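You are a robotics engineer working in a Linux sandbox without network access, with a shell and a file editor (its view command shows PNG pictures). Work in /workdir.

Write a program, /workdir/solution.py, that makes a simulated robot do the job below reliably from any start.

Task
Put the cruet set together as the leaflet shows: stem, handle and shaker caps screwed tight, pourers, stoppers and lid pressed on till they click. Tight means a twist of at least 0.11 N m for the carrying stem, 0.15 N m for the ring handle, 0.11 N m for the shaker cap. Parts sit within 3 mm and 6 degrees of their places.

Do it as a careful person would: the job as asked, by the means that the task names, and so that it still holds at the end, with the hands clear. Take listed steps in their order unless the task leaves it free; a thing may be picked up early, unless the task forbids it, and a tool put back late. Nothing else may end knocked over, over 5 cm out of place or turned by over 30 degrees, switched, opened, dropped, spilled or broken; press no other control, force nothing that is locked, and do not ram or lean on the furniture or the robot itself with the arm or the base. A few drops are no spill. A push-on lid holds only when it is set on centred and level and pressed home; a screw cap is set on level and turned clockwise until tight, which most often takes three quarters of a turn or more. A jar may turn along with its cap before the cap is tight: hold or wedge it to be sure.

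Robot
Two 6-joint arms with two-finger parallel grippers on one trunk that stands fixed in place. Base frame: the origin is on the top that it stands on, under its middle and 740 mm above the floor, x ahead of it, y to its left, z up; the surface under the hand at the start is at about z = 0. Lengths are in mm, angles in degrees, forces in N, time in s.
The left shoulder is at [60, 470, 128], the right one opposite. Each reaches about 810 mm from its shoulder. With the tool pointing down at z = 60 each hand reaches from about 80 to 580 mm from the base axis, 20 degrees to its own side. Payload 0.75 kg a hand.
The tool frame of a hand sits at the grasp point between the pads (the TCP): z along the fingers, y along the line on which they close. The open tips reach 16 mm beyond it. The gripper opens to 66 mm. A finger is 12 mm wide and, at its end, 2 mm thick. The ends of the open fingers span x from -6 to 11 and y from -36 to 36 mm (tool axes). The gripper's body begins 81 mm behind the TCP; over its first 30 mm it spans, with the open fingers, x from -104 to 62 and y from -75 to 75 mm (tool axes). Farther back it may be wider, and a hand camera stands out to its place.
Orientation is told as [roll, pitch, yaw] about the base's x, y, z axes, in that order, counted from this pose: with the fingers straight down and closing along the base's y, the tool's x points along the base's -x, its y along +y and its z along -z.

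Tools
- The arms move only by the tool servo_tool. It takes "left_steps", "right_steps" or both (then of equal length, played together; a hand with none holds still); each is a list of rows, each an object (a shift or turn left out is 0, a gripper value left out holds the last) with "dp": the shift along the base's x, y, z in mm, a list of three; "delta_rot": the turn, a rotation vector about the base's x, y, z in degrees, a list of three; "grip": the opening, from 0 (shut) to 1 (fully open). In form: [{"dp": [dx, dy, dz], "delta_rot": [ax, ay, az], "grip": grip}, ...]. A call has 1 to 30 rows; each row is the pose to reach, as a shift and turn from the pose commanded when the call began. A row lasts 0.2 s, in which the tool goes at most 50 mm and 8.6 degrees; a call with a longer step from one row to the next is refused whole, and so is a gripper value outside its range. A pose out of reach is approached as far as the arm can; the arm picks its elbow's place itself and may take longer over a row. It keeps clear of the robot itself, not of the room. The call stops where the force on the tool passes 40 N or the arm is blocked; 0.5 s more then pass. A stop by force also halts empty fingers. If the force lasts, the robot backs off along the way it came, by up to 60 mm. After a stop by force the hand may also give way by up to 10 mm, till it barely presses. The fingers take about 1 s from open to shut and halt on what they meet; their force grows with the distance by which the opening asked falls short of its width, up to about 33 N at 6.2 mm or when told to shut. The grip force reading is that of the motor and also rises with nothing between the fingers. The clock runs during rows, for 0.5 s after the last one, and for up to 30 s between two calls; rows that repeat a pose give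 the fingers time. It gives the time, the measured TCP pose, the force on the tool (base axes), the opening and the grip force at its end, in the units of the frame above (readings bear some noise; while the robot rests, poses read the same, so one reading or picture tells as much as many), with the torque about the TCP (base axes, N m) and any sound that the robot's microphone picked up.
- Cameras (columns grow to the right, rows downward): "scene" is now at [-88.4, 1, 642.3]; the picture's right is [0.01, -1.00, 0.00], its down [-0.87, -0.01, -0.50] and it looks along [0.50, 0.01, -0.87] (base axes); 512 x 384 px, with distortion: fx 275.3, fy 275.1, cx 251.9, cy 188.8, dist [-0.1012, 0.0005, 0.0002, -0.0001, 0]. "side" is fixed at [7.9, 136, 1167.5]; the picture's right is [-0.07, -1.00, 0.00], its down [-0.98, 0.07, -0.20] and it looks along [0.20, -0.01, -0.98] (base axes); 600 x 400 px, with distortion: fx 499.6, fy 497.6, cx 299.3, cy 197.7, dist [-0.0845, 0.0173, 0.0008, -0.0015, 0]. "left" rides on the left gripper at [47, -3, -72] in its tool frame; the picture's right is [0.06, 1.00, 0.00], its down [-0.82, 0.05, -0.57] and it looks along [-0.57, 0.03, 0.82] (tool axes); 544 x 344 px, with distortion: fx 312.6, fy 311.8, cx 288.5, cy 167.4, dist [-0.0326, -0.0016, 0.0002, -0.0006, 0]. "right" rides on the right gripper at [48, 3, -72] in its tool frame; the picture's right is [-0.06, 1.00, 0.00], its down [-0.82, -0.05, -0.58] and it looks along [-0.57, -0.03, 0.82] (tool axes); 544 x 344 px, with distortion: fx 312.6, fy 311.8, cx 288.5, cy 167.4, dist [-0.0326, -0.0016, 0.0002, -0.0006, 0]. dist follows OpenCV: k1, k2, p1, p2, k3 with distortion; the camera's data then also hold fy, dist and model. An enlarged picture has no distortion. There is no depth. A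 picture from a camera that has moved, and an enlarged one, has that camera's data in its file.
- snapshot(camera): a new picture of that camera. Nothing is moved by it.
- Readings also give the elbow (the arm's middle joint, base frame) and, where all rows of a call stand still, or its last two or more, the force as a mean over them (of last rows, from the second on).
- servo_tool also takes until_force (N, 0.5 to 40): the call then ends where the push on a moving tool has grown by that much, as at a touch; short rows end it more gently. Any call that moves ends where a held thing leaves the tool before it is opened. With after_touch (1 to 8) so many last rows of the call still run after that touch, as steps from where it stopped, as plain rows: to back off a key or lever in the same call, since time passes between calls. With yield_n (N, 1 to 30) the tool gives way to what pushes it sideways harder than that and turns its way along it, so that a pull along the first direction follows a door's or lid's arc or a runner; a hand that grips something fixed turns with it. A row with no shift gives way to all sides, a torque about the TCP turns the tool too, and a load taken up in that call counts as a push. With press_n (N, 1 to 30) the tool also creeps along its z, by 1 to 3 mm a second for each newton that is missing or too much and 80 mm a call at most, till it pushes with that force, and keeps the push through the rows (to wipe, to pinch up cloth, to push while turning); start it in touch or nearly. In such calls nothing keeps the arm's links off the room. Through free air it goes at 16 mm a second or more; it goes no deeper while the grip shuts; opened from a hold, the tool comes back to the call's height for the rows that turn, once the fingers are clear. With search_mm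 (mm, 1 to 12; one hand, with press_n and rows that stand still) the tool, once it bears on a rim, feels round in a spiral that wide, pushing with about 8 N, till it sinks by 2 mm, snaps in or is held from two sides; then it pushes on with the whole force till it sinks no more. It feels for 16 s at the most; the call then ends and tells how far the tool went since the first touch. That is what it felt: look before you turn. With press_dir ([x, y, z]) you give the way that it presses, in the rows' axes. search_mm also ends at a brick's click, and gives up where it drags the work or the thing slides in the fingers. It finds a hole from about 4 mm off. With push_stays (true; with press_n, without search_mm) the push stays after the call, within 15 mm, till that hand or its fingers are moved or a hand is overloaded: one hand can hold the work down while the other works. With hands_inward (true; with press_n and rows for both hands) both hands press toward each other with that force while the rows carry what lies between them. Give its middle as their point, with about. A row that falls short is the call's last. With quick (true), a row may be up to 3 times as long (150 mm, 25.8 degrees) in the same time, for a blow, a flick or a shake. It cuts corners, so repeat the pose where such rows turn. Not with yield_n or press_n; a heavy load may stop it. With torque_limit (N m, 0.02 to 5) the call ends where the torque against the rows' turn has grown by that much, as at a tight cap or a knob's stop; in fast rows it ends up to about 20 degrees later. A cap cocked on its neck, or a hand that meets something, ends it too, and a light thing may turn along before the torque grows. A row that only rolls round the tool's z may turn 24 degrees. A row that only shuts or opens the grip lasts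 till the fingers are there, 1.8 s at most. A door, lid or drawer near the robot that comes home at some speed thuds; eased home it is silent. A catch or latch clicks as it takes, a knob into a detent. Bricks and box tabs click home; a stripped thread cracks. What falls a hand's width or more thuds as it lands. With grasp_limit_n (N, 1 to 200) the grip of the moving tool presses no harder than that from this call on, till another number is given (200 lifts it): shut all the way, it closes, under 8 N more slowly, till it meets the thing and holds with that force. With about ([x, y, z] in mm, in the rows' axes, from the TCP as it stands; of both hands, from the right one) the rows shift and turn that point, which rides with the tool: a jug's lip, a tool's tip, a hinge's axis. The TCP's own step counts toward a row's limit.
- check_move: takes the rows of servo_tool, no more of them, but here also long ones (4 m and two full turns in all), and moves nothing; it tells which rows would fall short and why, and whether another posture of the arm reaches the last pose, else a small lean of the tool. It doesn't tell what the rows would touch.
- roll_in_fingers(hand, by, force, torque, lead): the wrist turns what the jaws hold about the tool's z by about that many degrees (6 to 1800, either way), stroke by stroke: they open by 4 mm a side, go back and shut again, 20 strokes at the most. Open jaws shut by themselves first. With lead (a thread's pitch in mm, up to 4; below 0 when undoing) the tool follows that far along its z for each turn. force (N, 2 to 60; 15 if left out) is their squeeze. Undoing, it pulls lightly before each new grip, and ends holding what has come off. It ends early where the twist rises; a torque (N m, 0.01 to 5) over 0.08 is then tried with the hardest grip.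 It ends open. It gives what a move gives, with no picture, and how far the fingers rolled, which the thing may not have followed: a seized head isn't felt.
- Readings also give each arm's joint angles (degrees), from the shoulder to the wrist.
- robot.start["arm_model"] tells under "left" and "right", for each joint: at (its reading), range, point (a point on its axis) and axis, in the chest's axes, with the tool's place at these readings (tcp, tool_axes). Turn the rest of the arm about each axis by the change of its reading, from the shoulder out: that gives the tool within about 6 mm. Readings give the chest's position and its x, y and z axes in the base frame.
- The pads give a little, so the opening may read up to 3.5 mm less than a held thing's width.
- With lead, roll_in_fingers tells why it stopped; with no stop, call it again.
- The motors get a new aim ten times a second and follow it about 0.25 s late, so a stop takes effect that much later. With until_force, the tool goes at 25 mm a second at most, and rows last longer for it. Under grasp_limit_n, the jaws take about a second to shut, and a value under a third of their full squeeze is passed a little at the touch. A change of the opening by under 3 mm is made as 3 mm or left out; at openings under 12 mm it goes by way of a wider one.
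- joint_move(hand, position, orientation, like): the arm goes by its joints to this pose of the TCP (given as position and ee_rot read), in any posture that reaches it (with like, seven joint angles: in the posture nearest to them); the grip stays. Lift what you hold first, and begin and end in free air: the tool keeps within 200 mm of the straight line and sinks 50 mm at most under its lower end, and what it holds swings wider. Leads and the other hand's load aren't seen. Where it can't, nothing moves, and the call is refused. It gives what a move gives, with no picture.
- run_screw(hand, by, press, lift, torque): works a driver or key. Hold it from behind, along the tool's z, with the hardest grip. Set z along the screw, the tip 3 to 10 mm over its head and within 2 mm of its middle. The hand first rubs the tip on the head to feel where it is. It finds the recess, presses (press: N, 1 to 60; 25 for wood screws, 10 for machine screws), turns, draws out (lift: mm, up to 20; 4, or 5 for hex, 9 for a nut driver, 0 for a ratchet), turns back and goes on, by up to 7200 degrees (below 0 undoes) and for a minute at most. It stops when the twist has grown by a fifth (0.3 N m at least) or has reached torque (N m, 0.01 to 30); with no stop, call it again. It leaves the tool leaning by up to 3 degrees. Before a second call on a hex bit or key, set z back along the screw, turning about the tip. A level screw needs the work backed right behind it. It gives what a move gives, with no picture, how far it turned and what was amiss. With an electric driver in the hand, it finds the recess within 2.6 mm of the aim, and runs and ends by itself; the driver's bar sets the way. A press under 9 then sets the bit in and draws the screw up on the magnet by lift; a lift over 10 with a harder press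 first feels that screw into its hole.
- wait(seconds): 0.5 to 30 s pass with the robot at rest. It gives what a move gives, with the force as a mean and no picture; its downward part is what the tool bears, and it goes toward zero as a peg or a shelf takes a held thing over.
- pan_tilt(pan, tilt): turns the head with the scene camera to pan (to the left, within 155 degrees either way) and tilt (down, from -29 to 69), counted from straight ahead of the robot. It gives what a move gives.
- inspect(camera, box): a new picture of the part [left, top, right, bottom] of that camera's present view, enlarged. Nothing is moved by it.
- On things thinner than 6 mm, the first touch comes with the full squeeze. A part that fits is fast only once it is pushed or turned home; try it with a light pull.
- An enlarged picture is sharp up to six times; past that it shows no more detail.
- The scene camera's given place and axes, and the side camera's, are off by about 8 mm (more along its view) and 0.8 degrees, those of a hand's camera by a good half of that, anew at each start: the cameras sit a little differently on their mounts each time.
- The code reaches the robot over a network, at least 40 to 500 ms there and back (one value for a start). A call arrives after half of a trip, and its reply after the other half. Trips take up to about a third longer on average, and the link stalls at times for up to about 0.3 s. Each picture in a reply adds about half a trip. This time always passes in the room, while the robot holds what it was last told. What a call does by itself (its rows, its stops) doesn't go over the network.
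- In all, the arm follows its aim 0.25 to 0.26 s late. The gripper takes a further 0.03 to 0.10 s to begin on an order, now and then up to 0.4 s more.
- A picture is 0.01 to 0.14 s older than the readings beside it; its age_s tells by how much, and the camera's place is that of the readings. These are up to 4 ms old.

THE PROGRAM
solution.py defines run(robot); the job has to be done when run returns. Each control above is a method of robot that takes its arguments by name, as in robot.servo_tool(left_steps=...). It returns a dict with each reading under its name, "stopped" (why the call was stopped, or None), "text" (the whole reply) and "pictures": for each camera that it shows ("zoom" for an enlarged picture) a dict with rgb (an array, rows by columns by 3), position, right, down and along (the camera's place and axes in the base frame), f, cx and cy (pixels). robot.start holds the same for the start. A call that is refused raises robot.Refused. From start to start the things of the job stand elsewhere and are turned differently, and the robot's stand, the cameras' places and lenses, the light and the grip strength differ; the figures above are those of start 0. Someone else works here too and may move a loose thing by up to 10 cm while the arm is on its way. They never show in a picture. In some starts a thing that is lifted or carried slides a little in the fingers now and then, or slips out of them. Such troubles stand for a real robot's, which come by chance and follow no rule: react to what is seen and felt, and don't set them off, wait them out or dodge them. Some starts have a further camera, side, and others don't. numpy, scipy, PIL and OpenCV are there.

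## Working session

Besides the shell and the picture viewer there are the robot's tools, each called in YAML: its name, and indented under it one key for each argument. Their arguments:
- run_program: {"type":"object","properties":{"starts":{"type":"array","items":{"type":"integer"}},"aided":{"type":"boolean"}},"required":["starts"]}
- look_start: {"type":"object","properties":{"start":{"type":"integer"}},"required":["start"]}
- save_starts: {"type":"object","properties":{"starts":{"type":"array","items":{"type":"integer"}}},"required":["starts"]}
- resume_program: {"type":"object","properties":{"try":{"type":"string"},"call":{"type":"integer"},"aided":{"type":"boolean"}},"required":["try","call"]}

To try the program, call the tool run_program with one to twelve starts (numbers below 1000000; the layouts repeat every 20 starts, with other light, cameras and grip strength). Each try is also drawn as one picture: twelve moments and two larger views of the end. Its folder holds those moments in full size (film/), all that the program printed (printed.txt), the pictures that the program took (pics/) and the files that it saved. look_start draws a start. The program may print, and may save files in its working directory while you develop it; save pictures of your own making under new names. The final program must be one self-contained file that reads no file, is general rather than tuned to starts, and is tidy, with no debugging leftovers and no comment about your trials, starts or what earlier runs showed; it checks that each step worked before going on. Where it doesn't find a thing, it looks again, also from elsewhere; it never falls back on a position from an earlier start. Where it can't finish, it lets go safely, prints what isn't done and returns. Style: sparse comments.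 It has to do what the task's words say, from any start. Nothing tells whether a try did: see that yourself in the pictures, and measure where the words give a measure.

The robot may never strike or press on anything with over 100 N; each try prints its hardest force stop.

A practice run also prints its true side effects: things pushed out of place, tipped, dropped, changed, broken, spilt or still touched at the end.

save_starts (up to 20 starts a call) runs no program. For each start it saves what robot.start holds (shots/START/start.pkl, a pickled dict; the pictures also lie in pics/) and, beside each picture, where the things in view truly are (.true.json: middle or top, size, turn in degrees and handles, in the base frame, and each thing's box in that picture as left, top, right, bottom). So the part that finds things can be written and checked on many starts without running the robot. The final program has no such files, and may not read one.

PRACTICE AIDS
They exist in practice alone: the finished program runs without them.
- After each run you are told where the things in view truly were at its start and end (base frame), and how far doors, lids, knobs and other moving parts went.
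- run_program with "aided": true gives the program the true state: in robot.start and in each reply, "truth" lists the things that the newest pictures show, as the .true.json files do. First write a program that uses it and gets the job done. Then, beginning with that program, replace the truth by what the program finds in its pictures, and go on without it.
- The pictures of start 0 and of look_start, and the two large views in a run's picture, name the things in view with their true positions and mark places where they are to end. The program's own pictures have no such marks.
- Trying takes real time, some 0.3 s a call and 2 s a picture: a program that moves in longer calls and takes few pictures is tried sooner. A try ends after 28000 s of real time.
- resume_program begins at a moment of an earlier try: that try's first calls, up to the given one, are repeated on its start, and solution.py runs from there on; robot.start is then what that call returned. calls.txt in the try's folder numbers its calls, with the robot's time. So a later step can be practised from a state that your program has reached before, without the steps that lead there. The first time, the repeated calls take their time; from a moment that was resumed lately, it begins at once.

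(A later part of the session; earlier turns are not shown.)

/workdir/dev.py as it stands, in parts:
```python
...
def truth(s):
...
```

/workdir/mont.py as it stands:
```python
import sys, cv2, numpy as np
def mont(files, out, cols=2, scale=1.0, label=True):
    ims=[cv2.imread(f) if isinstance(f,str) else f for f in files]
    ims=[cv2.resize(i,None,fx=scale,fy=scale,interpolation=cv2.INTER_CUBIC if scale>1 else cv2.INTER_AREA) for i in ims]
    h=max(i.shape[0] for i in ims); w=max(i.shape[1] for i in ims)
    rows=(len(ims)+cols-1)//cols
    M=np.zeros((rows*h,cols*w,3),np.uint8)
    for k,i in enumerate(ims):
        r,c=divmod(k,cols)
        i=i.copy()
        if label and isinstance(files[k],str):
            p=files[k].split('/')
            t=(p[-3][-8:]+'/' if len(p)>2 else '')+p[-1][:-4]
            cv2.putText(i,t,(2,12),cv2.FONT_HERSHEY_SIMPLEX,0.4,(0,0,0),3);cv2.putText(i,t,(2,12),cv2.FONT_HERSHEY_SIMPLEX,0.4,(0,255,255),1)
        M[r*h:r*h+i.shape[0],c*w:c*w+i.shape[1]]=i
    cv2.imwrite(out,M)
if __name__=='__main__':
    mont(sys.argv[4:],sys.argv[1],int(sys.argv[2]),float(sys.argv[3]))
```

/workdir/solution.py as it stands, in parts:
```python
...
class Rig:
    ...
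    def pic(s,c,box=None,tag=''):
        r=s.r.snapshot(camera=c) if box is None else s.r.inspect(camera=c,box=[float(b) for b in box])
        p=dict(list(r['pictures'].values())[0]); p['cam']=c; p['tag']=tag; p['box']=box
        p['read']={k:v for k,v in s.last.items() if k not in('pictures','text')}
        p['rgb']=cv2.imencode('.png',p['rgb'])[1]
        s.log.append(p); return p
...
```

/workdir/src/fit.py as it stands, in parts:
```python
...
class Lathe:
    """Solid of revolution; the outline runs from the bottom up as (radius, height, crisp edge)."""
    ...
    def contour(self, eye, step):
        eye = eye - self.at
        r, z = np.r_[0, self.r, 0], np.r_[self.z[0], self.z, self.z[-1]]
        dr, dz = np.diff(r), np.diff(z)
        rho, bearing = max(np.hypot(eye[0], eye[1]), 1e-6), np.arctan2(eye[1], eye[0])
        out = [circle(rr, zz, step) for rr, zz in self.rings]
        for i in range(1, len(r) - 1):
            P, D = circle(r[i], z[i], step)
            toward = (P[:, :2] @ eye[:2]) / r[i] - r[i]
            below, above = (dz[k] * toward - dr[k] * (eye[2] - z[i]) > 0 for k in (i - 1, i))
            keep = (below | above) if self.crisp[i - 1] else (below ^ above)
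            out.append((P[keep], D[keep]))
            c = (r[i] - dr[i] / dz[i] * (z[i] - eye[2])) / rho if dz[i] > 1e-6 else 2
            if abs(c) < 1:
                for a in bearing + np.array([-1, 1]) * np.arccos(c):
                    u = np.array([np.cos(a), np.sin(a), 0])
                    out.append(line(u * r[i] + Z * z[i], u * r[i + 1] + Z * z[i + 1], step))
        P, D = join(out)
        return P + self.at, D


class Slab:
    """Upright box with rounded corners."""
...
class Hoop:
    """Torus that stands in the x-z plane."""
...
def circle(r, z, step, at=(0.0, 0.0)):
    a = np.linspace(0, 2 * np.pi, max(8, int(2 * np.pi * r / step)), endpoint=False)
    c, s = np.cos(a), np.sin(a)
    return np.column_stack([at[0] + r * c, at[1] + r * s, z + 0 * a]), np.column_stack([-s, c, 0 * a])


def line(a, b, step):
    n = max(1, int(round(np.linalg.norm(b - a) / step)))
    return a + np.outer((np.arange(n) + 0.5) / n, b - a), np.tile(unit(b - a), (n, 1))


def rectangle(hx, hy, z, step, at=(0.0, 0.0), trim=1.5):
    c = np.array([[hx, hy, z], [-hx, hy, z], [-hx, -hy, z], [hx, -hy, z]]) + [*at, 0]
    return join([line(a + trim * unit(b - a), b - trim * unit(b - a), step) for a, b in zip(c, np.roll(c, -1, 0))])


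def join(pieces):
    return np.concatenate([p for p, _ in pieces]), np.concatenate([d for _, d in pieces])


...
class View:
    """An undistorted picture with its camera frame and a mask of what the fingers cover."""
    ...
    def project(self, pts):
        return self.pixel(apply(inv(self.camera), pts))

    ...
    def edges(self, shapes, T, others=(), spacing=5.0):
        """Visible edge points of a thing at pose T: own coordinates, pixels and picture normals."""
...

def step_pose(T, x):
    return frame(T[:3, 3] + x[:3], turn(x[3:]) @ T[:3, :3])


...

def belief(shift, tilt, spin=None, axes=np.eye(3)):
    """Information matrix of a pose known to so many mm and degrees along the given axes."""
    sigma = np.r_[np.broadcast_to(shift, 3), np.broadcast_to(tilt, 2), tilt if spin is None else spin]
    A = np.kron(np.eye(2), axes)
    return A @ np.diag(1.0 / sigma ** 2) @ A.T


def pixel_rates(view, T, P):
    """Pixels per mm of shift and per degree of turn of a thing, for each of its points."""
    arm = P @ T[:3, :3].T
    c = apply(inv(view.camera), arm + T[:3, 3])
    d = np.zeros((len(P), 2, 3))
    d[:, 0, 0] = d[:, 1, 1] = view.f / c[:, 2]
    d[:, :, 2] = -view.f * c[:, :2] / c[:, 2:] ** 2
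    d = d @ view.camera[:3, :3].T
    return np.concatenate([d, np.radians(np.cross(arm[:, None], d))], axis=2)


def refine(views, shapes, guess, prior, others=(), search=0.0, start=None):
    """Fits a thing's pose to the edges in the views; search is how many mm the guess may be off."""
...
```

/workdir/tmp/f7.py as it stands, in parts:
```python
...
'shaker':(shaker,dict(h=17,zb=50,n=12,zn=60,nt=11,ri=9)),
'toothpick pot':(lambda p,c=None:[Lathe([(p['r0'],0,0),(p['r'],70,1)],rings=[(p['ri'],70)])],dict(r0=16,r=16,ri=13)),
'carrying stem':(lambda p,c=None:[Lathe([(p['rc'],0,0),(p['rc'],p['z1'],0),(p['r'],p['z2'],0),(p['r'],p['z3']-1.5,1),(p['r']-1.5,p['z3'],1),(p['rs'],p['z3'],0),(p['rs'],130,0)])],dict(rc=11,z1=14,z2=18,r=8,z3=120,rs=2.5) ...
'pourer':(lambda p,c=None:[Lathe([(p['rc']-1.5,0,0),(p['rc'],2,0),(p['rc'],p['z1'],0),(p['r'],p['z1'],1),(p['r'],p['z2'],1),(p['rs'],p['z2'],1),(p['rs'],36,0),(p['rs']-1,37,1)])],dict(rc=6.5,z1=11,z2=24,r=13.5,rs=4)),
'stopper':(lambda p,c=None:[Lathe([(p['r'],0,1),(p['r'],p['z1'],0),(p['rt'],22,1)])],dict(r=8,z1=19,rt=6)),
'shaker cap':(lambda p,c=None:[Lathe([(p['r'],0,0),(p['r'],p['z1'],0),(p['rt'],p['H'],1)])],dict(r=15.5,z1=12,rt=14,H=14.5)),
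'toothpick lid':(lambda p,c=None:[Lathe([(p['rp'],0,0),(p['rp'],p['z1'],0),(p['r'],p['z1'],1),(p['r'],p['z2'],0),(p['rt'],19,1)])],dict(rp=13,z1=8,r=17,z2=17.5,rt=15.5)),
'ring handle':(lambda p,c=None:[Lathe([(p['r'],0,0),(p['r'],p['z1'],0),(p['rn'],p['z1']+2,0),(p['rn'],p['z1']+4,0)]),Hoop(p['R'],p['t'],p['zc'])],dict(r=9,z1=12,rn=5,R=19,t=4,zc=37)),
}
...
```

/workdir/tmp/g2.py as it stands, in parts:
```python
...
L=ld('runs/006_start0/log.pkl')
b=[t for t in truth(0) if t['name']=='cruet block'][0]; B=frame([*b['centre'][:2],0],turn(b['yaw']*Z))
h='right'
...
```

```bash
cd /workdir && cp src/kin.py tmp/kin_old.py && cat > src/kin.py <<'E'
"""Puts the cruet set together with two arms, a head camera and the two hand cameras.

Lengths are in mm and angles in degrees. Poses are 4 x 4 frames in the base frame.
"""
import itertools

import cv2
import numpy as np
from scipy import ndimage, optimize
from scipy.spatial.transform import Rotation

# ---------------------------------------------------------------- frames and kinematics

X, Y, Z = np.eye(3)
DOWN = np.diag([-1.0, 1.0, -1.0])
SIDE = {'left': 1.0, 'right': -1.0}
UPPER, FORE, WRIST, ELBOW_SET = 305.94, 300.0, 199.7, 11.31


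def unit(v):
    return np.asarray(v, float) / np.linalg.norm(v)


def turn(vec):
    """Rotation matrix of a rotation vector in degrees."""
    return cv2.Rodrigues(np.radians(np.asarray(vec, float)))[0]


def turn_of(R):
    return Rotation.from_matrix(R[:3, :3]).as_rotvec(degrees=True)


def frame(p=(0, 0, 0), R=np.eye(3)):
    T = np.eye(4)
    T[:3, :3], T[:3, 3] = R, p
    return T


def inv(T):
    return frame(-T[:3, :3].T @ T[:3, 3], T[:3, :3].T)


def apply(T, pts):
    return np.asarray(pts, float) @ T[:3, :3].T + T[:3, 3]


def wrap(a, period=360.0):
    return (a + period / 2) % period - period / 2


def angle(a, b):
    return float(np.degrees(np.arctan2(np.linalg.norm(np.cross(a, b)), np.dot(a, b))))


def bearing(v):
    return float(np.degrees(np.arctan2(v[1], v[0])))


def shifted(T, d):
    return frame(T[:3, 3] + d, T[:3, :3])


def spun(T, degrees, centre):
    """The frame turned about the vertical through a point."""
    R = turn(degrees * Z)
    return frame(centre + R @ (T[:3, 3] - centre), R @ T[:3, :3])


def standing(p, yaw=0.0):
    return frame(p, turn(yaw * Z))


def step_pose(T, x):
    return frame(T[:3, 3] + x[:3], turn(x[3:]) @ T[:3, :3])


def pose_gap(T, U):
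    return np.r_[T[:3, 3] - U[:3, 3], turn_of(T[:3, :3] @ U[:3, :3].T)]


def state_of(T):
    """A tool frame as position, yaw, bank of the closing axis and lean about that axis."""
    return np.r_[T[:3, 3], Rotation.from_matrix(T[:3, :3] @ DOWN).as_euler('ZXY', degrees=True)]


def frame_of(state):
    return frame(state[:3], turn(state[3] * Z) @ turn(state[4] * X) @ turn(state[5] * Y) @ DOWN)


def shoulder(hand):
    return np.array([60.0, 470.0 * SIDE[hand], 128.0])


def links(hand, q):
    """Elbow, wrist and tool frame for the six joint angles."""
    s = SIDE[hand]
    R = turn(-s * q[0] * Z)
    elbow = shoulder(hand) + R @ turn((q[1] + ELBOW_SET) * Y) @ (UPPER * Z)
    R = R @ turn((q[1] + q[2] - 90) * Y)
    wrist = elbow + FORE * R[:, 0]
    R = R @ turn(-s * q[3] * X) @ turn(q[4] * Y) @ turn(-s * q[5] * X)
    return elbow, wrist, frame(wrist + WRIST * R[:, 0], np.column_stack([-R[:, 2], R[:, 1], R[:, 0]]))


def fk(hand, q):
    return links(hand, q)[2]


def span(hand, T):
    """From the shoulder to the wrist."""
    return T[:3, 3] - WRIST * T[:3, 2] - shoulder(hand)


def ik(hand, T):
    """Joint angles for a tool frame, with the elbow up and the wrist bent forward."""
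    s, w = SIDE[hand], span(hand, T)
    r, d = np.hypot(w[0], w[1]), min(max(np.linalg.norm(w), 20), UPPER + FORE - 0.01)
    q0 = -s * bearing(w)
    lean = np.degrees(np.arctan2(r, w[2]) - np.arccos((UPPER ** 2 + d * d - FORE ** 2) / (2 * UPPER * d)))
    bend = 180 - np.degrees(np.arccos((UPPER ** 2 + FORE ** 2 - d * d) / (2 * UPPER * FORE)))
    M = (turn(-s * q0 * Z) @ turn((lean + bend - 90) * Y)).T @ np.column_stack([T[:3, 2], T[:3, 1], -T[:3, 0]])
    q3, q5 = -s * bearing([-M[2, 0], M[1, 0]]), -s * bearing([M[0, 2], M[0, 1]])
    q4 = bearing([M[0, 0], np.hypot(M[1, 0], M[2, 0])])
    return np.array([q0, lean - ELBOW_SET, bend + ELBOW_SET, q3, q4, q5])


def strain(hand, T):
    """How awkward a tool frame is for the arm; infinite where it is out of reach."""
    q, d = ik(hand, T), np.linalg.norm(span(hand, T))
    if d > 599 or not (-95 < q[1] < 66 and q[2] < 160 and 18 < q[4] < 119) or max(abs(q[[0, 3, 5]])) > 166:
        return np.inf
    over = np.array([(d - 550) / 30, (40 - q[4]) / 15, (q[4] - 105) / 12, (abs(q[3]) - 90) / 50,
                     (abs(q[5]) - 110) / 50, (q[2] - 140) / 15])
    return float(np.sum(np.maximum(over, 0) ** 2))


def read_pose(reply, hand):
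    R = Rotation.from_euler('xyz', reply[hand + '_ee_rot'], degrees=True).as_matrix()
    return frame(reply[hand + '_position'], R @ DOWN)


def camera_frame(picture):
    u, _, vt = np.linalg.svd(np.column_stack([picture['right'], picture['down'], picture['along']]))
    return frame(picture['position'], u @ vt)
E
python3 - <<'E'
import re
s=open('src/fit.py').read()
a=s.index('def step_pose'); b=s.index('def belief')
s=s[:a]+s[b:]
a=s.index('def belief'); b=s.index('def pixel_rates')
s=s[:a]+'''def belief(shift, rotation, axes=np.eye(3), pivot=np.zeros(3)):
    """Information matrix of a pose known to so many mm and degrees along given axes, about a pivot."""
    sigma = np.r_[np.broadcast_to(shift, 3), np.broadcast_to(rotation, 3)]
    lever = np.eye(6)
    lever[:3, 3:] = np.radians(np.cross(np.eye(3), pivot)).T
    A = np.kron(np.eye(2), axes.T) @ lever
    return A.T @ np.diag(1.0 / sigma ** 2) @ A


'''+s[b:]
s=s.replace("rho, bearing = max(np.hypot(eye[0], eye[1]), 1e-6), np.arctan2(eye[1], eye[0])","rho, facing = max(np.hypot(eye[0], eye[1]), 1e-6), np.arctan2(eye[1], eye[0])").replace("for a in bearing + np","for a in facing + np")
open('src/fit.py','w').write(s)
E
cat > src/model.py <<'E'


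# ---------------------------------------------------------------- the things

BLOCK_TOP, POCKET_FLOOR, TRAY_FLOOR, TRAY_RIM = 32.0, 12.0, 4.0, 17.0
SEATS = {'oil cruet': (-63.0, 36.0), 'vinegar cruet': (63.0, 36.0), 'stem': (0.0, 36.0),
         'salt shaker': (-66.0, -33.0), 'pepper shaker': (66.0, -33.0), 'pot': (0.0, -33.0)}
POCKETS = [lambda step: circle(28.3, BLOCK_TOP, step, SEATS['oil cruet']),
           lambda step: circle(25.3, BLOCK_TOP, step, SEATS['vinegar cruet']),
           lambda step: circle(16.7, BLOCK_TOP, step, SEATS['pot']),
           lambda step: rectangle(17.8, 17.8, BLOCK_TOP, step, SEATS['salt shaker']),
           lambda step: rectangle(17.8, 17.8, BLOCK_TOP, step, SEATS['pepper shaker'])]


class Kind:
    """A kind of thing, standing on its own origin.

    bulk: sections as (radius, bottom, top); hold: height and width of the grip;
    period: after how many degrees it looks the same again, 0 if it is round.
    """

    def __init__(self, shapes, bulk, hold=(0, 0), period=0):
        self.shapes, self.bulk, self.period = shapes, bulk, period
        self.grip_height, self.width = hold
        self.height, self.radius = bulk[-1][2], max(b[0] for b in bulk)
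        corner = 1.35 if period == 90 else 1.0
        self.points = np.concatenate([circle(r * corner, z, 8.0)[0] for r, low, high in bulk
                                      for z in np.linspace(low, high, 2 + int((high - low) / 20))])


def bottle(r, shoulder_z, neck, neck_z, bore, height, label):
    rise = neck_z - shoulder_z
    curve = [(r + (neck - r) * k, shoulder_z + rise * t, 0)
             for t, k in ((0, 0), (0.24, 0.09), (0.55, 0.52), (0.77, 0.83), (1, 1))]
    shape = Lathe([(r - 1.5, 0, 0), (r, 1.5, 0), *curve, (neck, height - 1, 0), (neck - 1, height, 1)],
                  rings=[(bore, height), *((r + 0.1, z) for z in label)])
    bulk = [(r + 0.3, 0, shoulder_z + 10), (0.72 * r, shoulder_z + 10, neck_z - 8), (neck + 0.3, neck_z - 8, height)]
    return Kind([shape], bulk, hold=(height - 6, 2 * neck))


OIL = bottle(27.2, 62, 12.4, 92.6, 8.8, 105, (44, 63))
VINEGAR = bottle(24.2, 50, 10.8, 78.3, 7.3, 92, (28, 46))
SHAKER = Kind([Slab(16.9, 16.9, 2, 0, 50), Lathe([(12.1, 50, 1), (12.1, 60, 0), (11, 62, 1)], rings=[(8.85, 62)])],
              [(17, 0, 50), (12.2, 50, 62)], hold=(42, 33.8), period=90)
POT = Kind([Lathe([(16.1, 0, 0), (16.1, 70, 1)], rings=[(12.8, 70)])], [(16.3, 0, 70)], hold=(60, 32.2))
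STEM = Kind([Lathe([(11, 0, 0), (11, 13.5, 0), (8, 18.5, 0), (8, 118.5, 1), (6.5, 120, 1), (2.3, 120, 0),
                    (2.3, 130, 0)])], [(11, 0, 16), (8, 16, 130)], hold=(106, 16))
POURER = Kind([Lathe([(4.9, 0, 0), (6.4, 2, 0), (6.4, 11.7, 0), (13.3, 11.7, 1), (13.3, 23.3, 1), (4, 23.3, 1),
                      (4, 36, 0), (3, 37, 1)])], [(6.5, 0, 12), (13.4, 12, 23.5), (4, 23.5, 37)], hold=(18, 26.6))
STOPPER = Kind([Lathe([(8, 0, 1), (8, 18.6, 0), (5.7, 22, 1)], rings=[(3.8, 0)])], [(8, 0, 22)], hold=(12, 16))
CAP = Kind([Lathe([(15.3, 0, 0), (15.3, 11.4, 0), (13, 14.5, 1)])], [(15.4, 0, 14.5)], hold=(8.5, 30.6))
LID = Kind([Lathe([(12.5, 0, 0), (12.5, 8.5, 0), (16.9, 8.5, 1), (16.9, 17.5, 0), (15.5, 19, 1)])],
           [(12.5, 0, 8.5), (17, 8.5, 19)], hold=(15, 33.8))
RING = Kind([Lathe([(9, 0, 0), (9, 13, 0), (5, 15, 0), (5, 17, 0)]), Hoop(19, 3.5, 37)],
            [(9, 0, 14), (23, 14, 60)], hold=(8.5, 18), period=180)
CUP = Kind([Lathe([(11, 0, 0), (11, 13, 1)], rings=[(7, 13)])], [(11, 0, 13)])
BLOCK = Kind([Slab(105, 75, 8, 0, BLOCK_TOP, POCKETS)], [(105, 0, BLOCK_TOP)], period=360)
TRAY_HALF = np.array([135.0, 105.0])


class Thing:
    def __init__(self, name, kind):
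        self.name, self.kind = name, kind
        self.pose = None
        self.base = self.place = None

    @property
    def upright(self):
        return self.pose[2, 2] > 0.9

    @property
    def middle(self):
        return apply(self.pose, self.kind.height / 2 * Z)

    def prisms(self):
        """Its bulk as upright prisms: middle x, y, heading, half length, half width, rounding, top."""
        T = self.pose
        if self.kind is BLOCK:
            stud = apply(T, [*SEATS['stem'], 46])
            return [(*T[:2, 3], bearing(T[:, 0]), 97, 67, 8, T[2, 3] + BLOCK_TOP), (*stud[:2], 0, 0, 0, 3, stud[2])]
        out = []
        for i, (r, low, high) in enumerate(self.kind.bulk):
            c = apply(T, (low + high) / 2 * Z)
            if abs(T[2, 2]) < 0.9:
                out.append((*c[:2], bearing(T[:, 2]), (high - low) / 2, r, 0, c[2] + r))
            else:
                half = r - 2 if self.kind.period == 90 and i == 0 else 0
                out.append((*c[:2], bearing(T[:, 0]), half, half, r - half, c[2] + (high - low) / 2))
        return out


# ---------------------------------------------------------------- the hand

TIP = 16.4
FINGER = np.array([(TIP, -1.5, 8.5, 1.7), (-10, -11, 13.5, 14), (-50, -26, 24, 30), (-81, -30, 30, 30)])
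HOUSINGS = [((-32, -75, -115), (32, 75, -80)), ((35, -14, -95), (62, 14, -58)),
            ((-104, -45, -150), (-30, 45, -81)), ((-35, -35, -235), (35, 35, -115))]


def box_points(low, high, step):
    axes = [np.linspace(a, b, 2 + int((b - a) / step)) for a, b in zip(low, high)]
    pts = np.array(list(itertools.product(*axes)))
    return pts[np.any((pts == low) | (pts == high), axis=1)]


def finger_points(width, levels=(TIP, 13, 9, 4, -2, -9, -17, -26, -36, -47, -58, -70)):
    out = []
    for z in levels:
        back, front, thick = (np.interp(-z, -FINGER[:, 0], FINGER[:, k]) for k in (1, 2, 3))
        out += [(x, s * (width / 2 + y), z) for s in (-1, 1) for y in (0, thick)
                for x in np.linspace(back, front, 3 if z > -20 else 5)]
    return np.array(out)


HOUSING = np.concatenate([box_points(low, high, step) for (low, high), step in zip(HOUSINGS, (13, 11, 15, 24))])


class Fingers:
    """The edges of the fingertips that a hand's camera sees, in the tool's frame."""

    def __init__(self, width):
        self.half = width / 2 - 0.12

    def inside(self, p, margin):
        return np.zeros(p.shape[:-1], bool)

    def contour(self, eye, step):
        path = np.array([(-14.4, 3.6, -19.6), (-1.5, 0, TIP), (8.5, 0, TIP), (8.5, 1.7, TIP), (13.4, 13.8, -9.6)])
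        path = path + self.half * Y
        return join([line(a * (1, s, 1), b * (1, s, 1), step) for s in (-1, 1) for a, b in zip(path, path[1:])])
E
cat > src/arm.py <<'E'


# ---------------------------------------------------------------- cameras and arms

class Setback(Exception):
    """A step did not work out and has to be begun again."""


def enlarge(robot, name, camera, points, least=1 / 6):
    """A picture of the part of a camera's view that holds the given points."""
    lens = robot.start['pictures'][name]
    size = np.array(lens['rgb'].shape[1::-1], float)
    c = apply(inv(camera), points)
    xy = np.clip(c[:, :2] / np.maximum(c[:, 2:], 10), -1.1, 1.1)
    uv = xy * (1 + lens['dist'][0] * (xy ** 2).sum(1, keepdims=True)) * lens['f'] + [lens['cx'], lens['cy']]
    low, high = np.clip(uv.min(0), 0, size), np.clip(uv.max(0), 0, size)
    half = size / 2 * np.clip(max((high - low) / size), least, 1)
    centre = np.clip((low + high) / 2, half, size - half)
    box = np.clip(np.round(np.r_[centre - half, centre + half]), 0, np.r_[size, size])
    return robot.inspect(camera=name, box=[int(b) for b in box])['pictures']['zoom']


def padded(points, margin):
    return np.concatenate([points + s * margin * axis for s in (-1, 1) for axis in (X, Y)])


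def between(a, b, stride=30.0, swing=6.5):
    """Tool states from a (left out) to b, in steps no longer than given."""
    d = b - a
    n = int(max(np.linalg.norm(d[:3]) / stride, np.linalg.norm(d[3:]) / swing)) + 1
    return [a + d * k / n for k in range(1, n + 1)]


class Arm:
    """One arm. Its poses are true ones: the readings, corrected by the calibrated joint offsets."""

    FRICTION = np.array([0.9, 1.6, 1.2, 0.8, 0.8, 0.9])

    def __init__(self, robot, hand):
        self.robot, self.hand = robot, hand
        self.offsets = np.zeros(6)
        self.load = self.in_hand = None
        self.note(robot.start)
        self.nominal = self.mount = inv(self.read) @ camera_frame(robot.start['pictures'][hand])

    def note(self, reply):
        self.reply, self.read = reply, read_pose(reply, self.hand)
        self.width = reply[self.hand + '_width']
        if self.load:
            self.load.pose = self.pose @ self.in_hand

    @property
    def pose(self):
        return fk(self.hand, ik(self.hand, self.read) + self.offsets)

    def send(self, rows, **options):
        self.note(self.robot.servo_tool(**{self.hand + '_steps': rows}, **options))
        return self.reply['stopped']

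    def play(self, poses, **options):
        """Runs through tool frames; tells why it stopped early, if it did."""
        origin = self.read
        aims = [fk(self.hand, ik(self.hand, T) - self.offsets) for T in poses]
        for part in np.array_split(aims, 1 + (len(aims) - 1) // 24):
            gaps = [pose_gap(T, origin).tolist() for T in part]
            if self.send([{'dp': g[:3], 'delta_rot': g[3:]} for g in gaps], **options):
                return self.reply['stopped']
            origin = part[-1]
        return None

    def follow(self, states, stride=30.0):
        """Moves through free air along a path of tool states."""
        path = [s for a, b in zip(states, states[1:]) for s in between(a, b, stride)]
        path = [(states[0] + path[0]) / 2, *path[:-1], (path[-1] + [states[0], *path][-2]) / 2, path[-1], path[-1]]
        if self.play([frame_of(s) for s in path]):
            raise Setback(f'the {self.hand} arm was stopped on its way')

    def go(self, T, stride=20.0, within=5.0):
        """Moves straight to a tool frame."""
        for _ in range(3):
            a, b = state_of(self.pose), state_of(T)
            b[3:] = a[3:] + wrap(b[3:] - a[3:])
            self.follow([a, b], stride)
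            if np.linalg.norm(self.pose[:3, 3] - T[:3, 3]) < within:
                return

    def settle(self, T, point, within=0.5):
        """Brings a point of the tool exactly to where it lies at T, ready for a move downward.

        Every joint backs off and comes in from the same side, so that its friction acts alike each time.
        """
        q = ik(self.hand, T)
        onward = ik(self.hand, shifted(T, -10 * Z)) - q
        run_up = np.where(onward < -0.05, -1, 1) * self.FRICTION
        for k in range(6):
            if self.play([fk(self.hand, q - share * run_up) for share in (1, 1, 0.55, 0.25, 0, 0)]):
                raise Setback(f'the {self.hand} arm was stopped while lining up')
            miss = apply(self.pose, point) - apply(T, point)
            if np.hypot(miss[0], miss[1]) < within * (1 + 0.15 * k) and abs(miss[2]) < 1.5:
                return

    def lower(self, T, depth, stride=4.0, **options):
        """Goes down from where it stands, over T, to the given depth under T."""
        here = self.pose
        drop = here[2, 3] - T[2, 3] + depth
        n = min(int(drop / stride) + 1, 22)
        return self.play([shifted(here, -drop * min(k, n) / n * Z) for k in range(1, n + 2)], **options)

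    def open_to(self, width):
        if abs(width - self.width) > 2:
            self.send([{'grip': float(np.clip(width / 66.0, 0, 1))}], grasp_limit_n=200)

    def shut(self, force):
        self.send([{'grip': 0.0}] * 3, grasp_limit_n=force)

    def view(self, points, least=0.35, masked=True):
        picture = enlarge(self.robot, self.hand, self.pose @ self.mount, points, least)
        self.read = camera_frame(picture) @ inv(self.nominal)
        tool = self.pose
        view = View(picture, tool @ self.mount)
        if masked:
            pts = finger_points(self.width, (TIP, -10, -50))
            for finger in (pts[pts[:, 1] >= 0], pts[pts[:, 1] <= 0]):
                uv = np.clip(view.project(apply(tool, finger)), -9000, 9000)
                cv2.fillConvexPoly(view.covered, cv2.convexHull(uv.astype(np.int32)), 1)
            view.covered = cv2.dilate(view.covered, np.ones((2 * int(view.f / 150) + 1,) * 2, np.uint8))
        return view

    def find_mount(self):
        """Finds where the camera really sits from the fingers in its picture."""
        for width in (40, 30, 52):
            self.open_to(width)
            tool = self.pose
            view = self.view(apply(tool, padded(finger_points(self.width, (TIP, -15)), 6)), masked=False)
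            view.camera = self.nominal
            fit = max((refine([view], [Fingers(self.width)], np.eye(4), belief(6, 0.5), search=14, start=frame(dz * Z))
                       for dz in (-6, 0, 6)), key=lambda f: f.share)
            if fit.share > 0.7:
                self.mount = inv(fit.pose) @ self.nominal
                return
        raise Setback(f'the {self.hand} camera does not show its fingers')
E
cat > src/plan.py <<'E'


# ---------------------------------------------------------------- planning

class Room:
    """What stands in the way, as upright prisms."""

    def __init__(self, prisms):
        self.prisms = np.array(prisms, float)

    def clearance(self, points):
        low, high = points.min(0), points.max(0)
        p = self.prisms
        reach = np.hypot(p[:, 3], p[:, 4]) + p[:, 5] + 30
        p = p[(p[:, 6] > low[2] - 30) & np.all(np.abs(p[:, :2] - np.clip(p[:, :2], low[:2], high[:2])) < reach[:, None], 1)]
        if not len(p):
            return 30.0
        c, s = np.cos(np.radians(p[:, 2])), np.sin(np.radians(p[:, 2]))
        dx, dy = points[:, :1] - p[:, 0], points[:, 1:2] - p[:, 1]
        u, v = np.abs(dx * c + dy * s) - p[:, 3], np.abs(dy * c - dx * s) - p[:, 4]
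        flat = np.sqrt(np.maximum(u, 0) ** 2 + np.maximum(v, 0) ** 2) + np.minimum(np.maximum(u, v), 0) - p[:, 5]
        up = points[:, 2:] - p[:, 6]
        apart = np.sqrt(np.maximum(flat, 0) ** 2 + np.maximum(up, 0) ** 2) + np.minimum(np.maximum(flat, up), 0)
        return min(float(apart.min()), 30.0)


def body_clearance(room, hand, T):
    """Clearance of the gripper's body, the wrist and the forearm."""
    elbow, wrist, _ = links(hand, ik(hand, T))
    forearm = wrist + np.outer(np.linspace(0, 0.7, 6), elbow - wrist)
    return min(room.clearance(apply(T, HOUSING)), room.clearance(padded(forearm - 25 * Z, 30)))


def route(room, arm, goal):
    """A free path of tool states from where the arm stands to a tool frame."""
    parts = finger_points(arm.width)
    if arm.load:
        parts = np.r_[parts, apply(arm.in_hand, arm.load.kind.points)]

    def clearance(state):
        T = frame_of(state)
        return min(room.clearance(apply(T, parts)), body_clearance(room, arm.hand, T))

    start, end = state_of(arm.pose), state_of(goal)
    ends = [(s[:3], clearance(s) - 2) for s in (start, end)]
    stuck = strain(arm.hand, arm.pose) == np.inf

    def free(a, b, margin):
        steps = between(a, b, 15.0, 7.0)
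        q = np.array([ik(arm.hand, frame_of(s)) for s in [a, *steps]])
        if np.abs(np.diff(q, axis=0)).max() > 25:
            return False
        for s in steps[len(steps) // 2::-1] + steps[len(steps) // 2 + 1:]:
            need = min(margin, *(c + 0.2 * np.linalg.norm(s[:3] - p) for p, c in ends))
            leaving = stuck and np.linalg.norm((s - start) * [1, 1, 1, 3, 3, 3]) < 40
            if (strain(arm.hand, frame_of(s)) == np.inf and not leaving) or clearance(s) < need:
                return False
        return True

    short = wrap(end[3] - start[3])
    goals = [np.r_[end[:3], start[3] + d, end[4:]] for d in (short, short - 360 * np.sign(short))]
    may_lean = arm.load is None or arm.load.kind not in (OIL, VINEGAR, SHAKER, POT)
    chance = np.random.default_rng(0)

    def detours(b):
        yield []
        for rise in (0, 35, 70, 110, 160):
            z = max(start[2], b[2]) + rise
            yield [np.r_[start[:2], z, start[3:]], np.r_[b[:2], z, b[3:]]]
        for _ in range(150):
            vias = []
            for base in (start, b):
                via = start + (b - start) * np.r_[[0.0 if base is start else 1.0] * 3, [chance.uniform()] * 3]
                via[:2] += unit(shoulder(arm.hand)[:2] - via[:2]) * chance.uniform(-30, 120) + chance.normal(0, 30, 2)
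                via[2] = max(start[2], b[2]) + chance.uniform(-20, 140)
                via[5] += chance.normal(0, 20) * may_lean
                vias.append(via)
            yield vias

    for margin in (22.0, 12.0):
        for both in zip(*map(detours, goals)):
            for vias, b in zip(both, goals):
                states = [start, *vias, b]
                if (all(strain(arm.hand, frame_of(s)) < np.inf for s in vias)
                        and all(free(s, t, margin) for s, t in zip(states, states[1:]))):
                    return states
    raise Setback(f'the {arm.hand} arm finds no free way')


PAD = np.array([2.5, 0.0, TIP - 4])


def grasp(kind, spin, lean):
    """The tool in a thing's own frame, with the pads at its grip."""
    R = turn(spin * Z) @ turn(lean * Y) @ DOWN
    return frame(kind.grip_height * Z - R @ PAD, R)


def grip_spins(kind, pose):
    """The ways round its own axis that a thing can be gripped, with the jaws level."""
    if pose[2, 2] < 0.9:
        level = pose[:3, :3].T @ np.cross(Z, pose[:3, 2])
        return bearing(level) - 90 + np.array([0, 180])
    return np.arange(0, 360, kind.period or 15)
E
```

```text
(no output)
```

```bash
cd /workdir && sed -i 's/^BLOCK = Kind(\[Slab(105, 75, 8, 0, BLOCK_TOP, POCKETS)\], /BLOCK = Kind([Slab(105, 75, 8, 0, BLOCK_TOP, POCKETS), Lathe([(2.3, BLOCK_TOP, 0), (2.3, 45, 1)], at=SEATS['"'"'stem'"'"'])],\n             /' src/model.py && cat > src/job.py <<'E'


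# ---------------------------------------------------------------- the job

def levelled(T, z):
    return standing([*T[:2, 3], z], bearing(T[:, 0]))


class Bench:
    """The things on the table as last seen, and the two arms that look at them."""

    def __init__(self, robot):
        self.robot = robot
        self.arms = [Arm(robot, hand) for hand in SIDE]
        self.block = Thing('block', BLOCK)
        self.parts, self.cups, self.trays = {}, [], []
        for name, kind, base, height in STEPS:
            part = self.parts[name] = Thing(name, kind)
            part.goal = (self.parts.get(base, self.block), frame([*SEATS.get(name, (0, 0)), height]))

    def things(self):
        return [t for t in (self.block, *self.parts.values(), *self.cups) if t.pose is not None]

    def update(self):
        for part in self.parts.values():
            if part.base:
                part.pose = part.base.pose @ part.place

    def room(self, *skip):
        held = [arm.load for arm in self.arms]
        prisms = [p for t in self.things() if t not in skip and t not in held for p in t.prisms()]
        prisms += [(0, 0, 0, 2000, 2000, 0, -7), (0, 0, 0, 0, 0, 58, 30), (-20, 0, 0, 20, 0, 32, 700)]
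        prisms += [(*shoulder(hand)[:2], 0, 0, 0, r, top) for hand in SIDE for r, top in ((115, 25), (75, 180))]
        far = apply(self.block.pose, BLOCK.points)[:, 0].max()
        for T in self.trays:
            prisms.append((*T[:2, 3], bearing(T[:, 0]), *TRAY_HALF, 0, TRAY_FLOOR - 7))
            for s, axis in itertools.product((-1, 1), (0, 1)):
                half = TRAY_HALF * (np.arange(2) != axis)
                edge = apply(T, np.r_[s * (TRAY_HALF - 2) * (np.arange(2) == axis), 0])
                prisms.append((*edge[:2], bearing(T[:, 0]), *half, 2, TRAY_RIM))
                far = max(far, edge[0])
        prisms += [(far + 540, 0, 0, 500, 2000, 0, 130), (far + 570, 0, 0, 500, 2000, 0, 320)]
        return Room(prisms)

    def travel(self, arm, T):
        arm.follow(route(self.room(), arm, T), stride=40.0)
        if np.linalg.norm(arm.pose[:3, 3] - T[:3, 3]) > 8:
            arm.go(T)

    def park(self, arm):
        state = state_of(arm.pose)
        T = frame_of([250, 540 * SIDE[arm.hand], 240, 20 * SIDE[arm.hand], 0, state[5] if arm.load else 0])
        if np.linalg.norm(state[:3] - T[:3, 3]) > 30:
            self.travel(arm, T)

    def make_way(self, arm):
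        for other in self.arms:
            if other is not arm:
                self.park(other)

    def screens(self, thing):
        """The shapes that may hide parts of a thing."""
        near = [t for t in self.things() if t is not thing and t.kind is not BLOCK
                and np.linalg.norm(t.middle[:2] - thing.middle[:2]) < 110 + thing.kind.radius]
        return [(t.kind.shapes, t.pose) for t in near + [self.block] * (thing.base is self.block)]

    def block_views(self, arm):
        """Tool frames from which the hand's camera sees the block well, in varied postures."""
        room, target = self.room(), apply(self.block.pose, BLOCK_TOP * Z)
        ahead = bearing(target - shoulder(arm.hand))
        for roll, wanted, distance in ((0, 0, 290), (-70, -20, 260), (-140, 15, 270), (0, -35, 240),
                                       (70, 10, 260), (140, 25, 290)):
            options = []
            for lean, extra in itertools.product(range(-40, 50, 5), (0, 40, 80)):
                T = frame_of([0, 0, 0, ahead + roll, 0, lean])
                sight = unit([-0.36, 0, 0.93])
                T = shifted(T, target - apply(T, arm.mount[:3, 3] + (distance + extra) * sight))
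                cost = strain(arm.hand, T) + ((lean - wanted) / 12) ** 2 + extra / 30
                if cost < 40 and T[2, 3] > 130 and body_clearance(room, arm.hand, T) > 29:
                    if room.clearance(apply(T, finger_points(66)) - 25 * Z) > 29:
                        options.append((cost, T))
            if options:
                yield min(options, key=lambda o: o[0])[1]

    def calibrate(self):
        """Finds each arm's joint offsets, and the block's place, from views of the block."""
        seen, guess = [], self.block.pose

        def solve():
            def misfit(x):
                block = step_pose(guess, np.r_[x[12:14], 0, 0, 0, x[14]])
                out = [x[:12] / np.tile([1, 0.7, 0.7, 2.5, 2, 3], 2), x[12:] / [8, 8, 1.5]]
                for k, q, camera, fit, weight in seen:
                    arm = self.arms[k]
                    truly = fk(arm.hand, q + x[6 * k:6 * k + 6]) @ arm.mount
                    out.append(weight @ pose_gap(camera @ inv(truly) @ block, fit))
                return np.concatenate(out)

            x = np.r_[self.arms[0].offsets, self.arms[1].offsets, pose_gap(self.block.pose, guess)[[0, 1, 5]]]
            x = optimize.least_squares(misfit, x, loss='soft_l1', f_scale=1.5).x
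            self.arms[0].offsets, self.arms[1].offsets = x[:6], x[6:12]
            self.block.pose = step_pose(guess, np.r_[x[12:14], 0, 0, 0, x[14]])

        for k, arm in enumerate(self.arms):
            self.park(arm)
            arm.find_mount()
            arm.open_to(66)
            for T in self.block_views(arm):
                self.travel(arm, T)
                view = arm.view(padded(apply(self.block.pose, BLOCK.points), 25))
                prior = belief(20, 3)
                fit = refine([view], BLOCK.shapes, self.block.pose, prior, search=35)
                fit = refine([view], BLOCK.shapes, self.block.pose, prior, start=fit.pose)
                if fit.share > 0.62 and fit.count > 80:
                    spread = np.linalg.inv(fit.information + 1e-6 * np.eye(6)) + np.diag([0.25] * 3 + [0.02] * 3)
                    weight = np.linalg.inv(np.linalg.cholesky(spread))
                    seen.append((k, ik(arm.hand, arm.read), view.camera, fit.pose, weight))
                    solve()
            self.park(arm)

    def examine(self, arm, thing, search=10.0, about=None):
        """Fits a thing that is not in the hand to a new picture from the hand's camera."""
        T, kind = thing.pose, thing.kind
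        points = apply(T, kind.points)
        view = arm.view(padded(points, search + 3))
        pivot = (thing.middle if about is None else about) - T[:3, 3]
        if thing.upright:
            prior = belief([6, 6, 1.5], [0.5, 0.5, 8], pivot=pivot)
        else:
            prior = belief([6, 6, 1.5], [3, 3, 15], pivot=pivot)
        others = self.screens(thing)
        fit = refine([view], kind.shapes, T, prior, others, search)
        return refine([view], kind.shapes, T, prior, others, start=fit.pose)

    def examine_load(self, arm):
        """Fits the held thing to a new picture; it may have slid or swung between the pads."""
        part, tool = arm.load, arm.pose
        view = arm.view(padded(apply(part.pose, part.kind.points), 6))
        tool = arm.pose
        T = tool @ arm.in_hand
        prior = belief([3, 0.4, 3], [0.8, 4, 1.5], tool[:3, :3], apply(tool, PAD) - T[:3, 3])
        fit = refine([view], part.kind.shapes, T, prior, search=5)
        fit = refine([view], part.kind.shapes, T, prior, start=fit.pose)
        if fit.share > 0.4:
            arm.in_hand = inv(tool) @ fit.pose
            part.pose = fit.pose
        return fit


STEPS = [('stem', STEM, 'block', BLOCK_TOP),
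         ('oil cruet', OIL, 'block', POCKET_FLOOR), ('vinegar cruet', VINEGAR, 'block', POCKET_FLOOR),
         ('oil pourer', POURER, 'oil cruet', 93.3), ('vinegar pourer', POURER, 'vinegar cruet', 80.3),
         ('oil stopper', STOPPER, 'oil pourer', 23.3), ('vinegar stopper', STOPPER, 'vinegar pourer', 23.3),
         ('salt shaker', SHAKER, 'block', POCKET_FLOOR), ('pepper shaker', SHAKER, 'block', POCKET_FLOOR),
         ('salt cap', CAP, 'salt shaker', 50.0), ('pepper cap', CAP, 'pepper shaker', 50.0),
         ('pot', POT, 'block', POCKET_FLOOR), ('lid', LID, 'pot', 61.5), ('ring', RING, 'stem', 120.0)]
PLAY = 5.5


class Job(Bench):

    def awkwardness(self, room, arm, T, opening):
        cost = strain(arm.hand, T) + 0.5 * strain(arm.hand, shifted(T, 40 * Z))
        if cost > 60:
            return np.inf
        body = body_clearance(room, arm.hand, T)
        if body < 5:
            return np.inf
        fingers = room.clearance(apply(T, finger_points(opening)))
        return cost + (max(0, 7 - fingers) / 2) ** 2 + (max(0, 22 - body) / 5) ** 2

    def best_grip(self, arm, part, pose, lean, room):
        """The least awkward tool frame, with its cost, for holding a part that lies at a pose."""
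        tools = [pose @ grasp(part.kind, spin, lean) for spin in grip_spins(part.kind, pose)]
        costs = [self.awkwardness(room, arm, T, part.kind.width + 2 * PLAY) for T in tools]
        return min(costs), tools[int(np.argmin(costs))]

    def choose(self, part, goal, base, leans, arms):
        """The arm and the tool frames with which a part is best taken and set down."""
        here, there = self.room(part), self.room(part, base)
        best = (np.inf, None, None, None)
        for arm in arms:
            for lean, cost in leans:
                if cost < best[0]:
                    first, take = self.best_grip(arm, part, part.pose, lean, here)
                    if cost + first < best[0]:
                        second, put = self.best_grip(arm, part, goal, lean, there)
                        if cost + first + second < best[0]:
                            best = (cost + first + second, arm, take, put)
        return best

    def pick(self, arm, part, take, force):
        grip = inv(part.pose) @ take
        self.make_way(arm)
        rise = apply(part.pose, part.kind.points)[:, 2].max() - apply(take, PAD)[2] + 22
        self.travel(arm, shifted(take, rise * Z))
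        arm.open_to(part.kind.width + 2 * PLAY + 10)
        fit = self.examine(arm, part)
        if fit.share < 0.4:
            raise Setback(f'the {part.name} is not where it was seen')
        part.pose = self.rested(fit.pose, part)
        take = part.pose @ grip
        arm.open_to(part.kind.width + 2 * PLAY)
        arm.settle(shifted(take, (rise - 10) * Z), PAD, within=0.8)
        arm.lower(take, 0, stride=6)
        arm.shut(force)
        if abs(arm.width - part.kind.width + 1.5) > 4:
            raise Setback(f'the {part.name} is not between the fingers')
        in_hand = inv(arm.pose) @ part.pose
        in_hand[1, 3] -= apply(in_hand, part.kind.grip_height * Z)[1]
        arm.load, arm.in_hand, part.base = part, in_hand, None
        self.examine_load(arm)
        arm.go(shifted(arm.pose, 45 * Z), stride=10, within=10)
        self.examine_load(arm)

    @staticmethod
    def rested(T, part):
        """A fitted pose without the tilt and spin that only stand for its errors."""
        if T[2, 2] > 0.9:
            middle = apply(T, part.kind.grip_height * Z)
            return standing(middle - part.kind.grip_height * Z, bearing(T[:, 0]))
        axis = T[:3, 2]
        level = unit(np.cross(Z, axis))
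        level *= np.sign(level @ part.pose[:3, 1]) or 1
        return frame(T[:3, 3], np.column_stack([np.cross(level, axis), level, axis]))

    def seating(self, arm, goal, like):
        """The tool frame near the given one that brings the held part to a goal."""
        part = like @ arm.in_hand
        spin = bearing((inv(goal) @ part)[:, 0])
        if arm.load.kind.period == 90:
            spin = 90 * round(spin / 90)
        return goal @ standing([0, 0, 0], spin) @ inv(arm.in_hand)

    def line_up(self, arm, put, entry):
        """Brings the held part to just over its place, and returns the tool frame that seats it."""
        part = arm.load
        base, place = part.goal
        put = self.seating(arm, base.pose @ place, put)
        self.travel(arm, shifted(put, (entry + 28) * Z))
        self.examine_load(arm)
        fit = self.examine(arm, base, search=6, about=apply(base.pose, place[:3, 3]))
        put = self.seating(arm, fit.pose @ place, put)
        arm.settle(shifted(put, (entry + 6) * Z), arm.in_hand[:3, 3])
        return put
E
cat > src/devhook.py <<'E'


# ---------------------------------------------------------------- development only
import pickle, os, time
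np.set_printoptions(precision=2, suppress=True, linewidth=200)
_trace = open('trace.txt', 'w')
def log(*a):
    print(*a, file=_trace, flush=True)
class Spy:
    def __init__(s, robot):
        s.r = robot; s.n = 0; s.start = robot.start; s.Refused = robot.Refused; s.truth = robot.start.get('truth')
    def __getattr__(s, name):
        f = getattr(s.r, name)
        def call(**kw):
            s.n += 1
            r = f(**kw)
            if r.get('truth'): s.truth = r['truth']
            if name not in ('inspect', 'snapshot'):
                h = kw.get('hand') or ('left' if 'left_steps' in kw else 'right')
                rows = kw.get(h + '_steps', [{}])
                o = {k: v for k, v in kw.items() if 'steps' not in k}
                last = {k: np.round(v, 1).tolist() for k, v in rows[-1].items()}
                if h + '_position' in r:
                    log(f"#{s.n} t={r['t']} {name} {h} n={len(rows)} {list(last.values())} {o or ''} -> p={r[h+'_position']} r={r[h+'_ee_rot']} F={r[h+'_contact_force']} M={r[h+'_torque']} w={r[h+'_width']} g={r[h+'_grip_force']}", r['stopped'] or '')
                extra = [l for l in r['text'].split('\n') if not l.startswith(('left_', 'right_', 't:', 'chest', 'head pan', 'truth'))]
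                if extra: log('     TEXT', ' | '.join(extra)[:600])
            return r
        return call
_refine = refine
_count = [0]
os.makedirs('fits', exist_ok=True)
def refine(views, shapes, guess, prior, others=(), search=0.0, start=None):
    f = _refine(views, shapes, guess, prior, others, search, start)
    if not search and not QUIET[0]:
        _count[0] += 1
        v = views[0]
        im = v.rgb[..., ::-1].copy()
        im[v.covered > 0] = im[v.covered > 0] // 2 + np.array([40, 0, 0], np.uint8)
        for T, col in ((guess, (0, 255, 255)), (f.pose, (255, 0, 255))):
            for u in v.edges(shapes, T, others)[1]:
                cv2.circle(im, tuple(np.round(u * 16).astype(int)), 13, col, -1, cv2.LINE_AA, 4)
        cv2.putText(im, f'{_count[0]} {f.share:.2f} n{f.count}', (3, 14), 0, 0.5, (0, 0, 255), 1)
        cv2.imwrite(f'fits/{_count[0]:03d}.jpg', im)
        log(f'   fit {_count[0]} call {SPY[0].n} share {f.share:.2f} n {f.count} moved', pose_gap(f.pose, guess), 'at', f.pose[:3, 3])
    return f
SPY = [None]; QUIET = [False]
def from_truth(job, robot):
    tr = robot.start['truth']
    tr = tr['things'] if isinstance(tr, dict) else tr
    if isinstance(tr[0], list): tr = tr[0]
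    names = {'carrying stem': 'stem', 'toothpick pot': 'pot', 'toothpick lid': 'lid', 'ring handle': 'ring'}
    for t in tr:
        if 'size' not in t: continue
        c = np.array(t['centre'], float); n = names.get(t['name'], t['name'])
        if n == 'cruet block': job.block.pose = standing([*c[:2], 0], t['yaw'])
        if n == 'parts tray': job.trays.append(standing([*c[:2], 0], t['yaw'] + 90))
        if n == 'shaker cap': n = 'salt cap' if c[1] > 0 else 'pepper cap'
        if n in job.parts:
            p = job.parts[n]
            R = turn(t['yaw'] * Z) @ turn(90 * Y * (t['tilt'] > 20))
            p.pose = frame(c - R[:, 2] * p.kind.height / 2, R)
            if t['tilt'] < 20: p.pose[2, 3] = 5 if p.kind is POURER else 4
E
cat > build.py <<'E'
import sys
mods=['kin','fit','model','arm','plan','see','job']
import os
code=''.join(open(f'/workdir/src/{m}.py').read() for m in mods if os.path.exists(f'/workdir/src/{m}.py'))
for extra in sys.argv[1:]: code+=open(extra).read()
compile(code,'solution.py','exec')
open('/workdir/solution.py','w').write(code)
print(len(code.split('\n')),'lines')
E
cat > exp/e4.py <<'E'
def run(robot):
    robot = SPY[0] = Spy(robot)
    job = Job(robot); from_truth(job, robot)
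    B = job.block.pose
    t0 = time.process_time()
    job.park(job.arms[1]); job.calibrate()
    log('offsets', job.arms[0].offsets, job.arms[1].offsets, pose_gap(job.block.pose, B), time.process_time() - t0)
    part = job.parts['stem']; base, place = part.goal
    cost, arm, take, put = job.choose(part, base.pose @ place, base, [(l, (l / 10) ** 2) for l in (0, 5, -5, 10, -10, 15, -15, 20, -20)], job.arms)
    log('plan', cost, arm.hand, state_of(take), state_of(put))
    job.pick(arm, part, take, 25)
    put = job.line_up(arm, put, 14)
    log('part at', part.pose[:3, 3], part.pose[:3, 2], 'goal', (put @ arm.in_hand)[:3, 3])
    job.examine_load(arm); job.examine(arm, base, 4)
    pickle.dump([(a.offsets, a.mount, a.nominal, a.in_hand) for a in job.arms] + [job.block.pose, put], open('state.pkl', 'wb'))
    arm.lower(put, 4, stride=2, until_force=6)
    log('part at', part.pose[:3, 3], part.pose[:3, 2])
    job.examine_load(arm)
    enlarge(robot, 'scene', camera_frame(robot.start['pictures']['scene']), padded(part.pose[:3, 3][None], 60))
E
python3 build.py src/devhook.py exp/e4.py
```

```text
1125 lines
```

```bash
cd /workdir && cat > mock.py <<'E'
"""Kinematic stand-in for the robot: tests planning and flow without pictures."""
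import pickle, json, numpy as np, os
from dev import truth
def make(G, s):
    globals().update({k: G[k] for k in 'frame turn DOWN Rotation read_pose camera_frame inv SIDE step_pose turn_of ik'.split()})
    class R:
        class Refused(Exception): pass
        def __init__(r):
            r.start = pickle.load(open(f'/workdir/shots/{s}/start.pkl', 'rb')); r.start['truth'] = truth(s)
            r.T = {h: read_pose(r.start, h) for h in SIDE}; r.w = {h: 66. for h in SIDE}; r.t = 0; r.calls = 0; r.pics = 0
            r.C = {h: inv(r.T[h]) @ camera_frame(r.start['pictures'][h]) for h in SIDE}; r.want = 20; r.job = None
        def reply(r):
            d = {'stopped': None, 'text': '', 't': round(r.t, 1)}
            for h in SIDE:
                d.update({h + '_position': r.T[h][:3, 3].round(2).tolist(), h + '_ee_rot': Rotation.from_matrix(r.T[h][:3, :3] @ DOWN).as_euler('xyz', degrees=True).round(2).tolist(),
                          h + '_width': r.w[h], h + '_contact_force': [0, 0, 0], h + '_torque': [0, 0, 0], h + '_grip_force': 0})
            return d
        def servo_tool(r, **kw):
            r.calls += 1
            for h in SIDE:
                rows = kw.get(h + '_steps')
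                if not rows: continue
                assert len(rows) <= 30
                T0 = prev = r.T[h]
                for row in rows:
                    T = step_pose(T0, np.r_[row.get('dp', [0, 0, 0]), row.get('delta_rot', [0, 0, 0])])
                    assert np.linalg.norm(T[:3, 3] - prev[:3, 3]) < 50 and np.linalg.norm(turn_of(T @ inv(prev))) < 8.6, 'row too long'
                    prev = T; r.t += .2
                    if 'grip' in row: r.w[h] = row['grip'] * 66 if row['grip'] else r.w[h] - 12 if row is rows[-1] else r.w[h]
                r.T[h] = prev; r.t += .5
            return r.reply()
        def inspect(r, camera, box):
            r.pics += 1
            p = dict(r.start['pictures'][camera])
            if camera in SIDE:
                C = r.T[camera] @ r.C[camera]; p.update(position=C[:3, 3], right=C[:3, 0], down=C[:3, 1], along=C[:3, 2])
            return {'pictures': {'zoom': p}, 'stopped': None, 'text': ''}
    G['refine'] = lambda views, shapes, guess, prior, others=(), search=0., start=None: G['Fit'](guess, 1., 200, np.eye(6) * 10)
    return R()
def load(path='/workdir/solution.py'):
    G = {}
    os.makedirs('/workdir/tmp/mock', exist_ok=True); os.chdir('/workdir/tmp/mock')
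    exec(compile(open(path).read(), path, 'exec'), G)
    return G
E
python3 - <<'E'
import mock,time
G=mock.load()
t=time.time()
r=mock.make(G,0); G['run'](r); print(r.t,r.calls,r.pics,time.time()-t)
E
grep -v '^#' tmp/mock/trace.txt
```

```text
     TEXT 
     TEXT 
     TEXT 
     TEXT 
     TEXT 
     TEXT 
     TEXT 
     TEXT 
     TEXT 
     TEXT 
     TEXT 
     TEXT 
     TEXT 
     TEXT 
     TEXT 
     TEXT 
     TEXT 
     TEXT 
     TEXT 
     TEXT 
     TEXT 
     TEXT 
     TEXT 
     TEXT 
     TEXT 
offsets [0. 0. 0. 0. 0. 0.] [0. 0. 0. 0. 0. 0.] [0. 0. 0. 0. 0. 0.] 0.793245937
plan 0.8356055178274014 left [377.07 143.59 122.57 -87.     0.    -5.  ] [256.95 -25.42 150.57 -71.     0.    -5.  ]
     TEXT 
     TEXT 
     TEXT 
     TEXT 
     TEXT 
     TEXT Traceback (most recent call last):
  File "<stdin>", line 4, in <module>
  File "/workdir/solution.py", line 1116, in run
    job.pick(arm, part, take, 25)
    ~~~~~~~~^^^^^^^^^^^^^^^^^^^^^
  File "/workdir/solution.py", line 1006, in pick
    raise Setback(f'the {part.name} is not between the fingers')
Setback: the stem is not between the fingers
```

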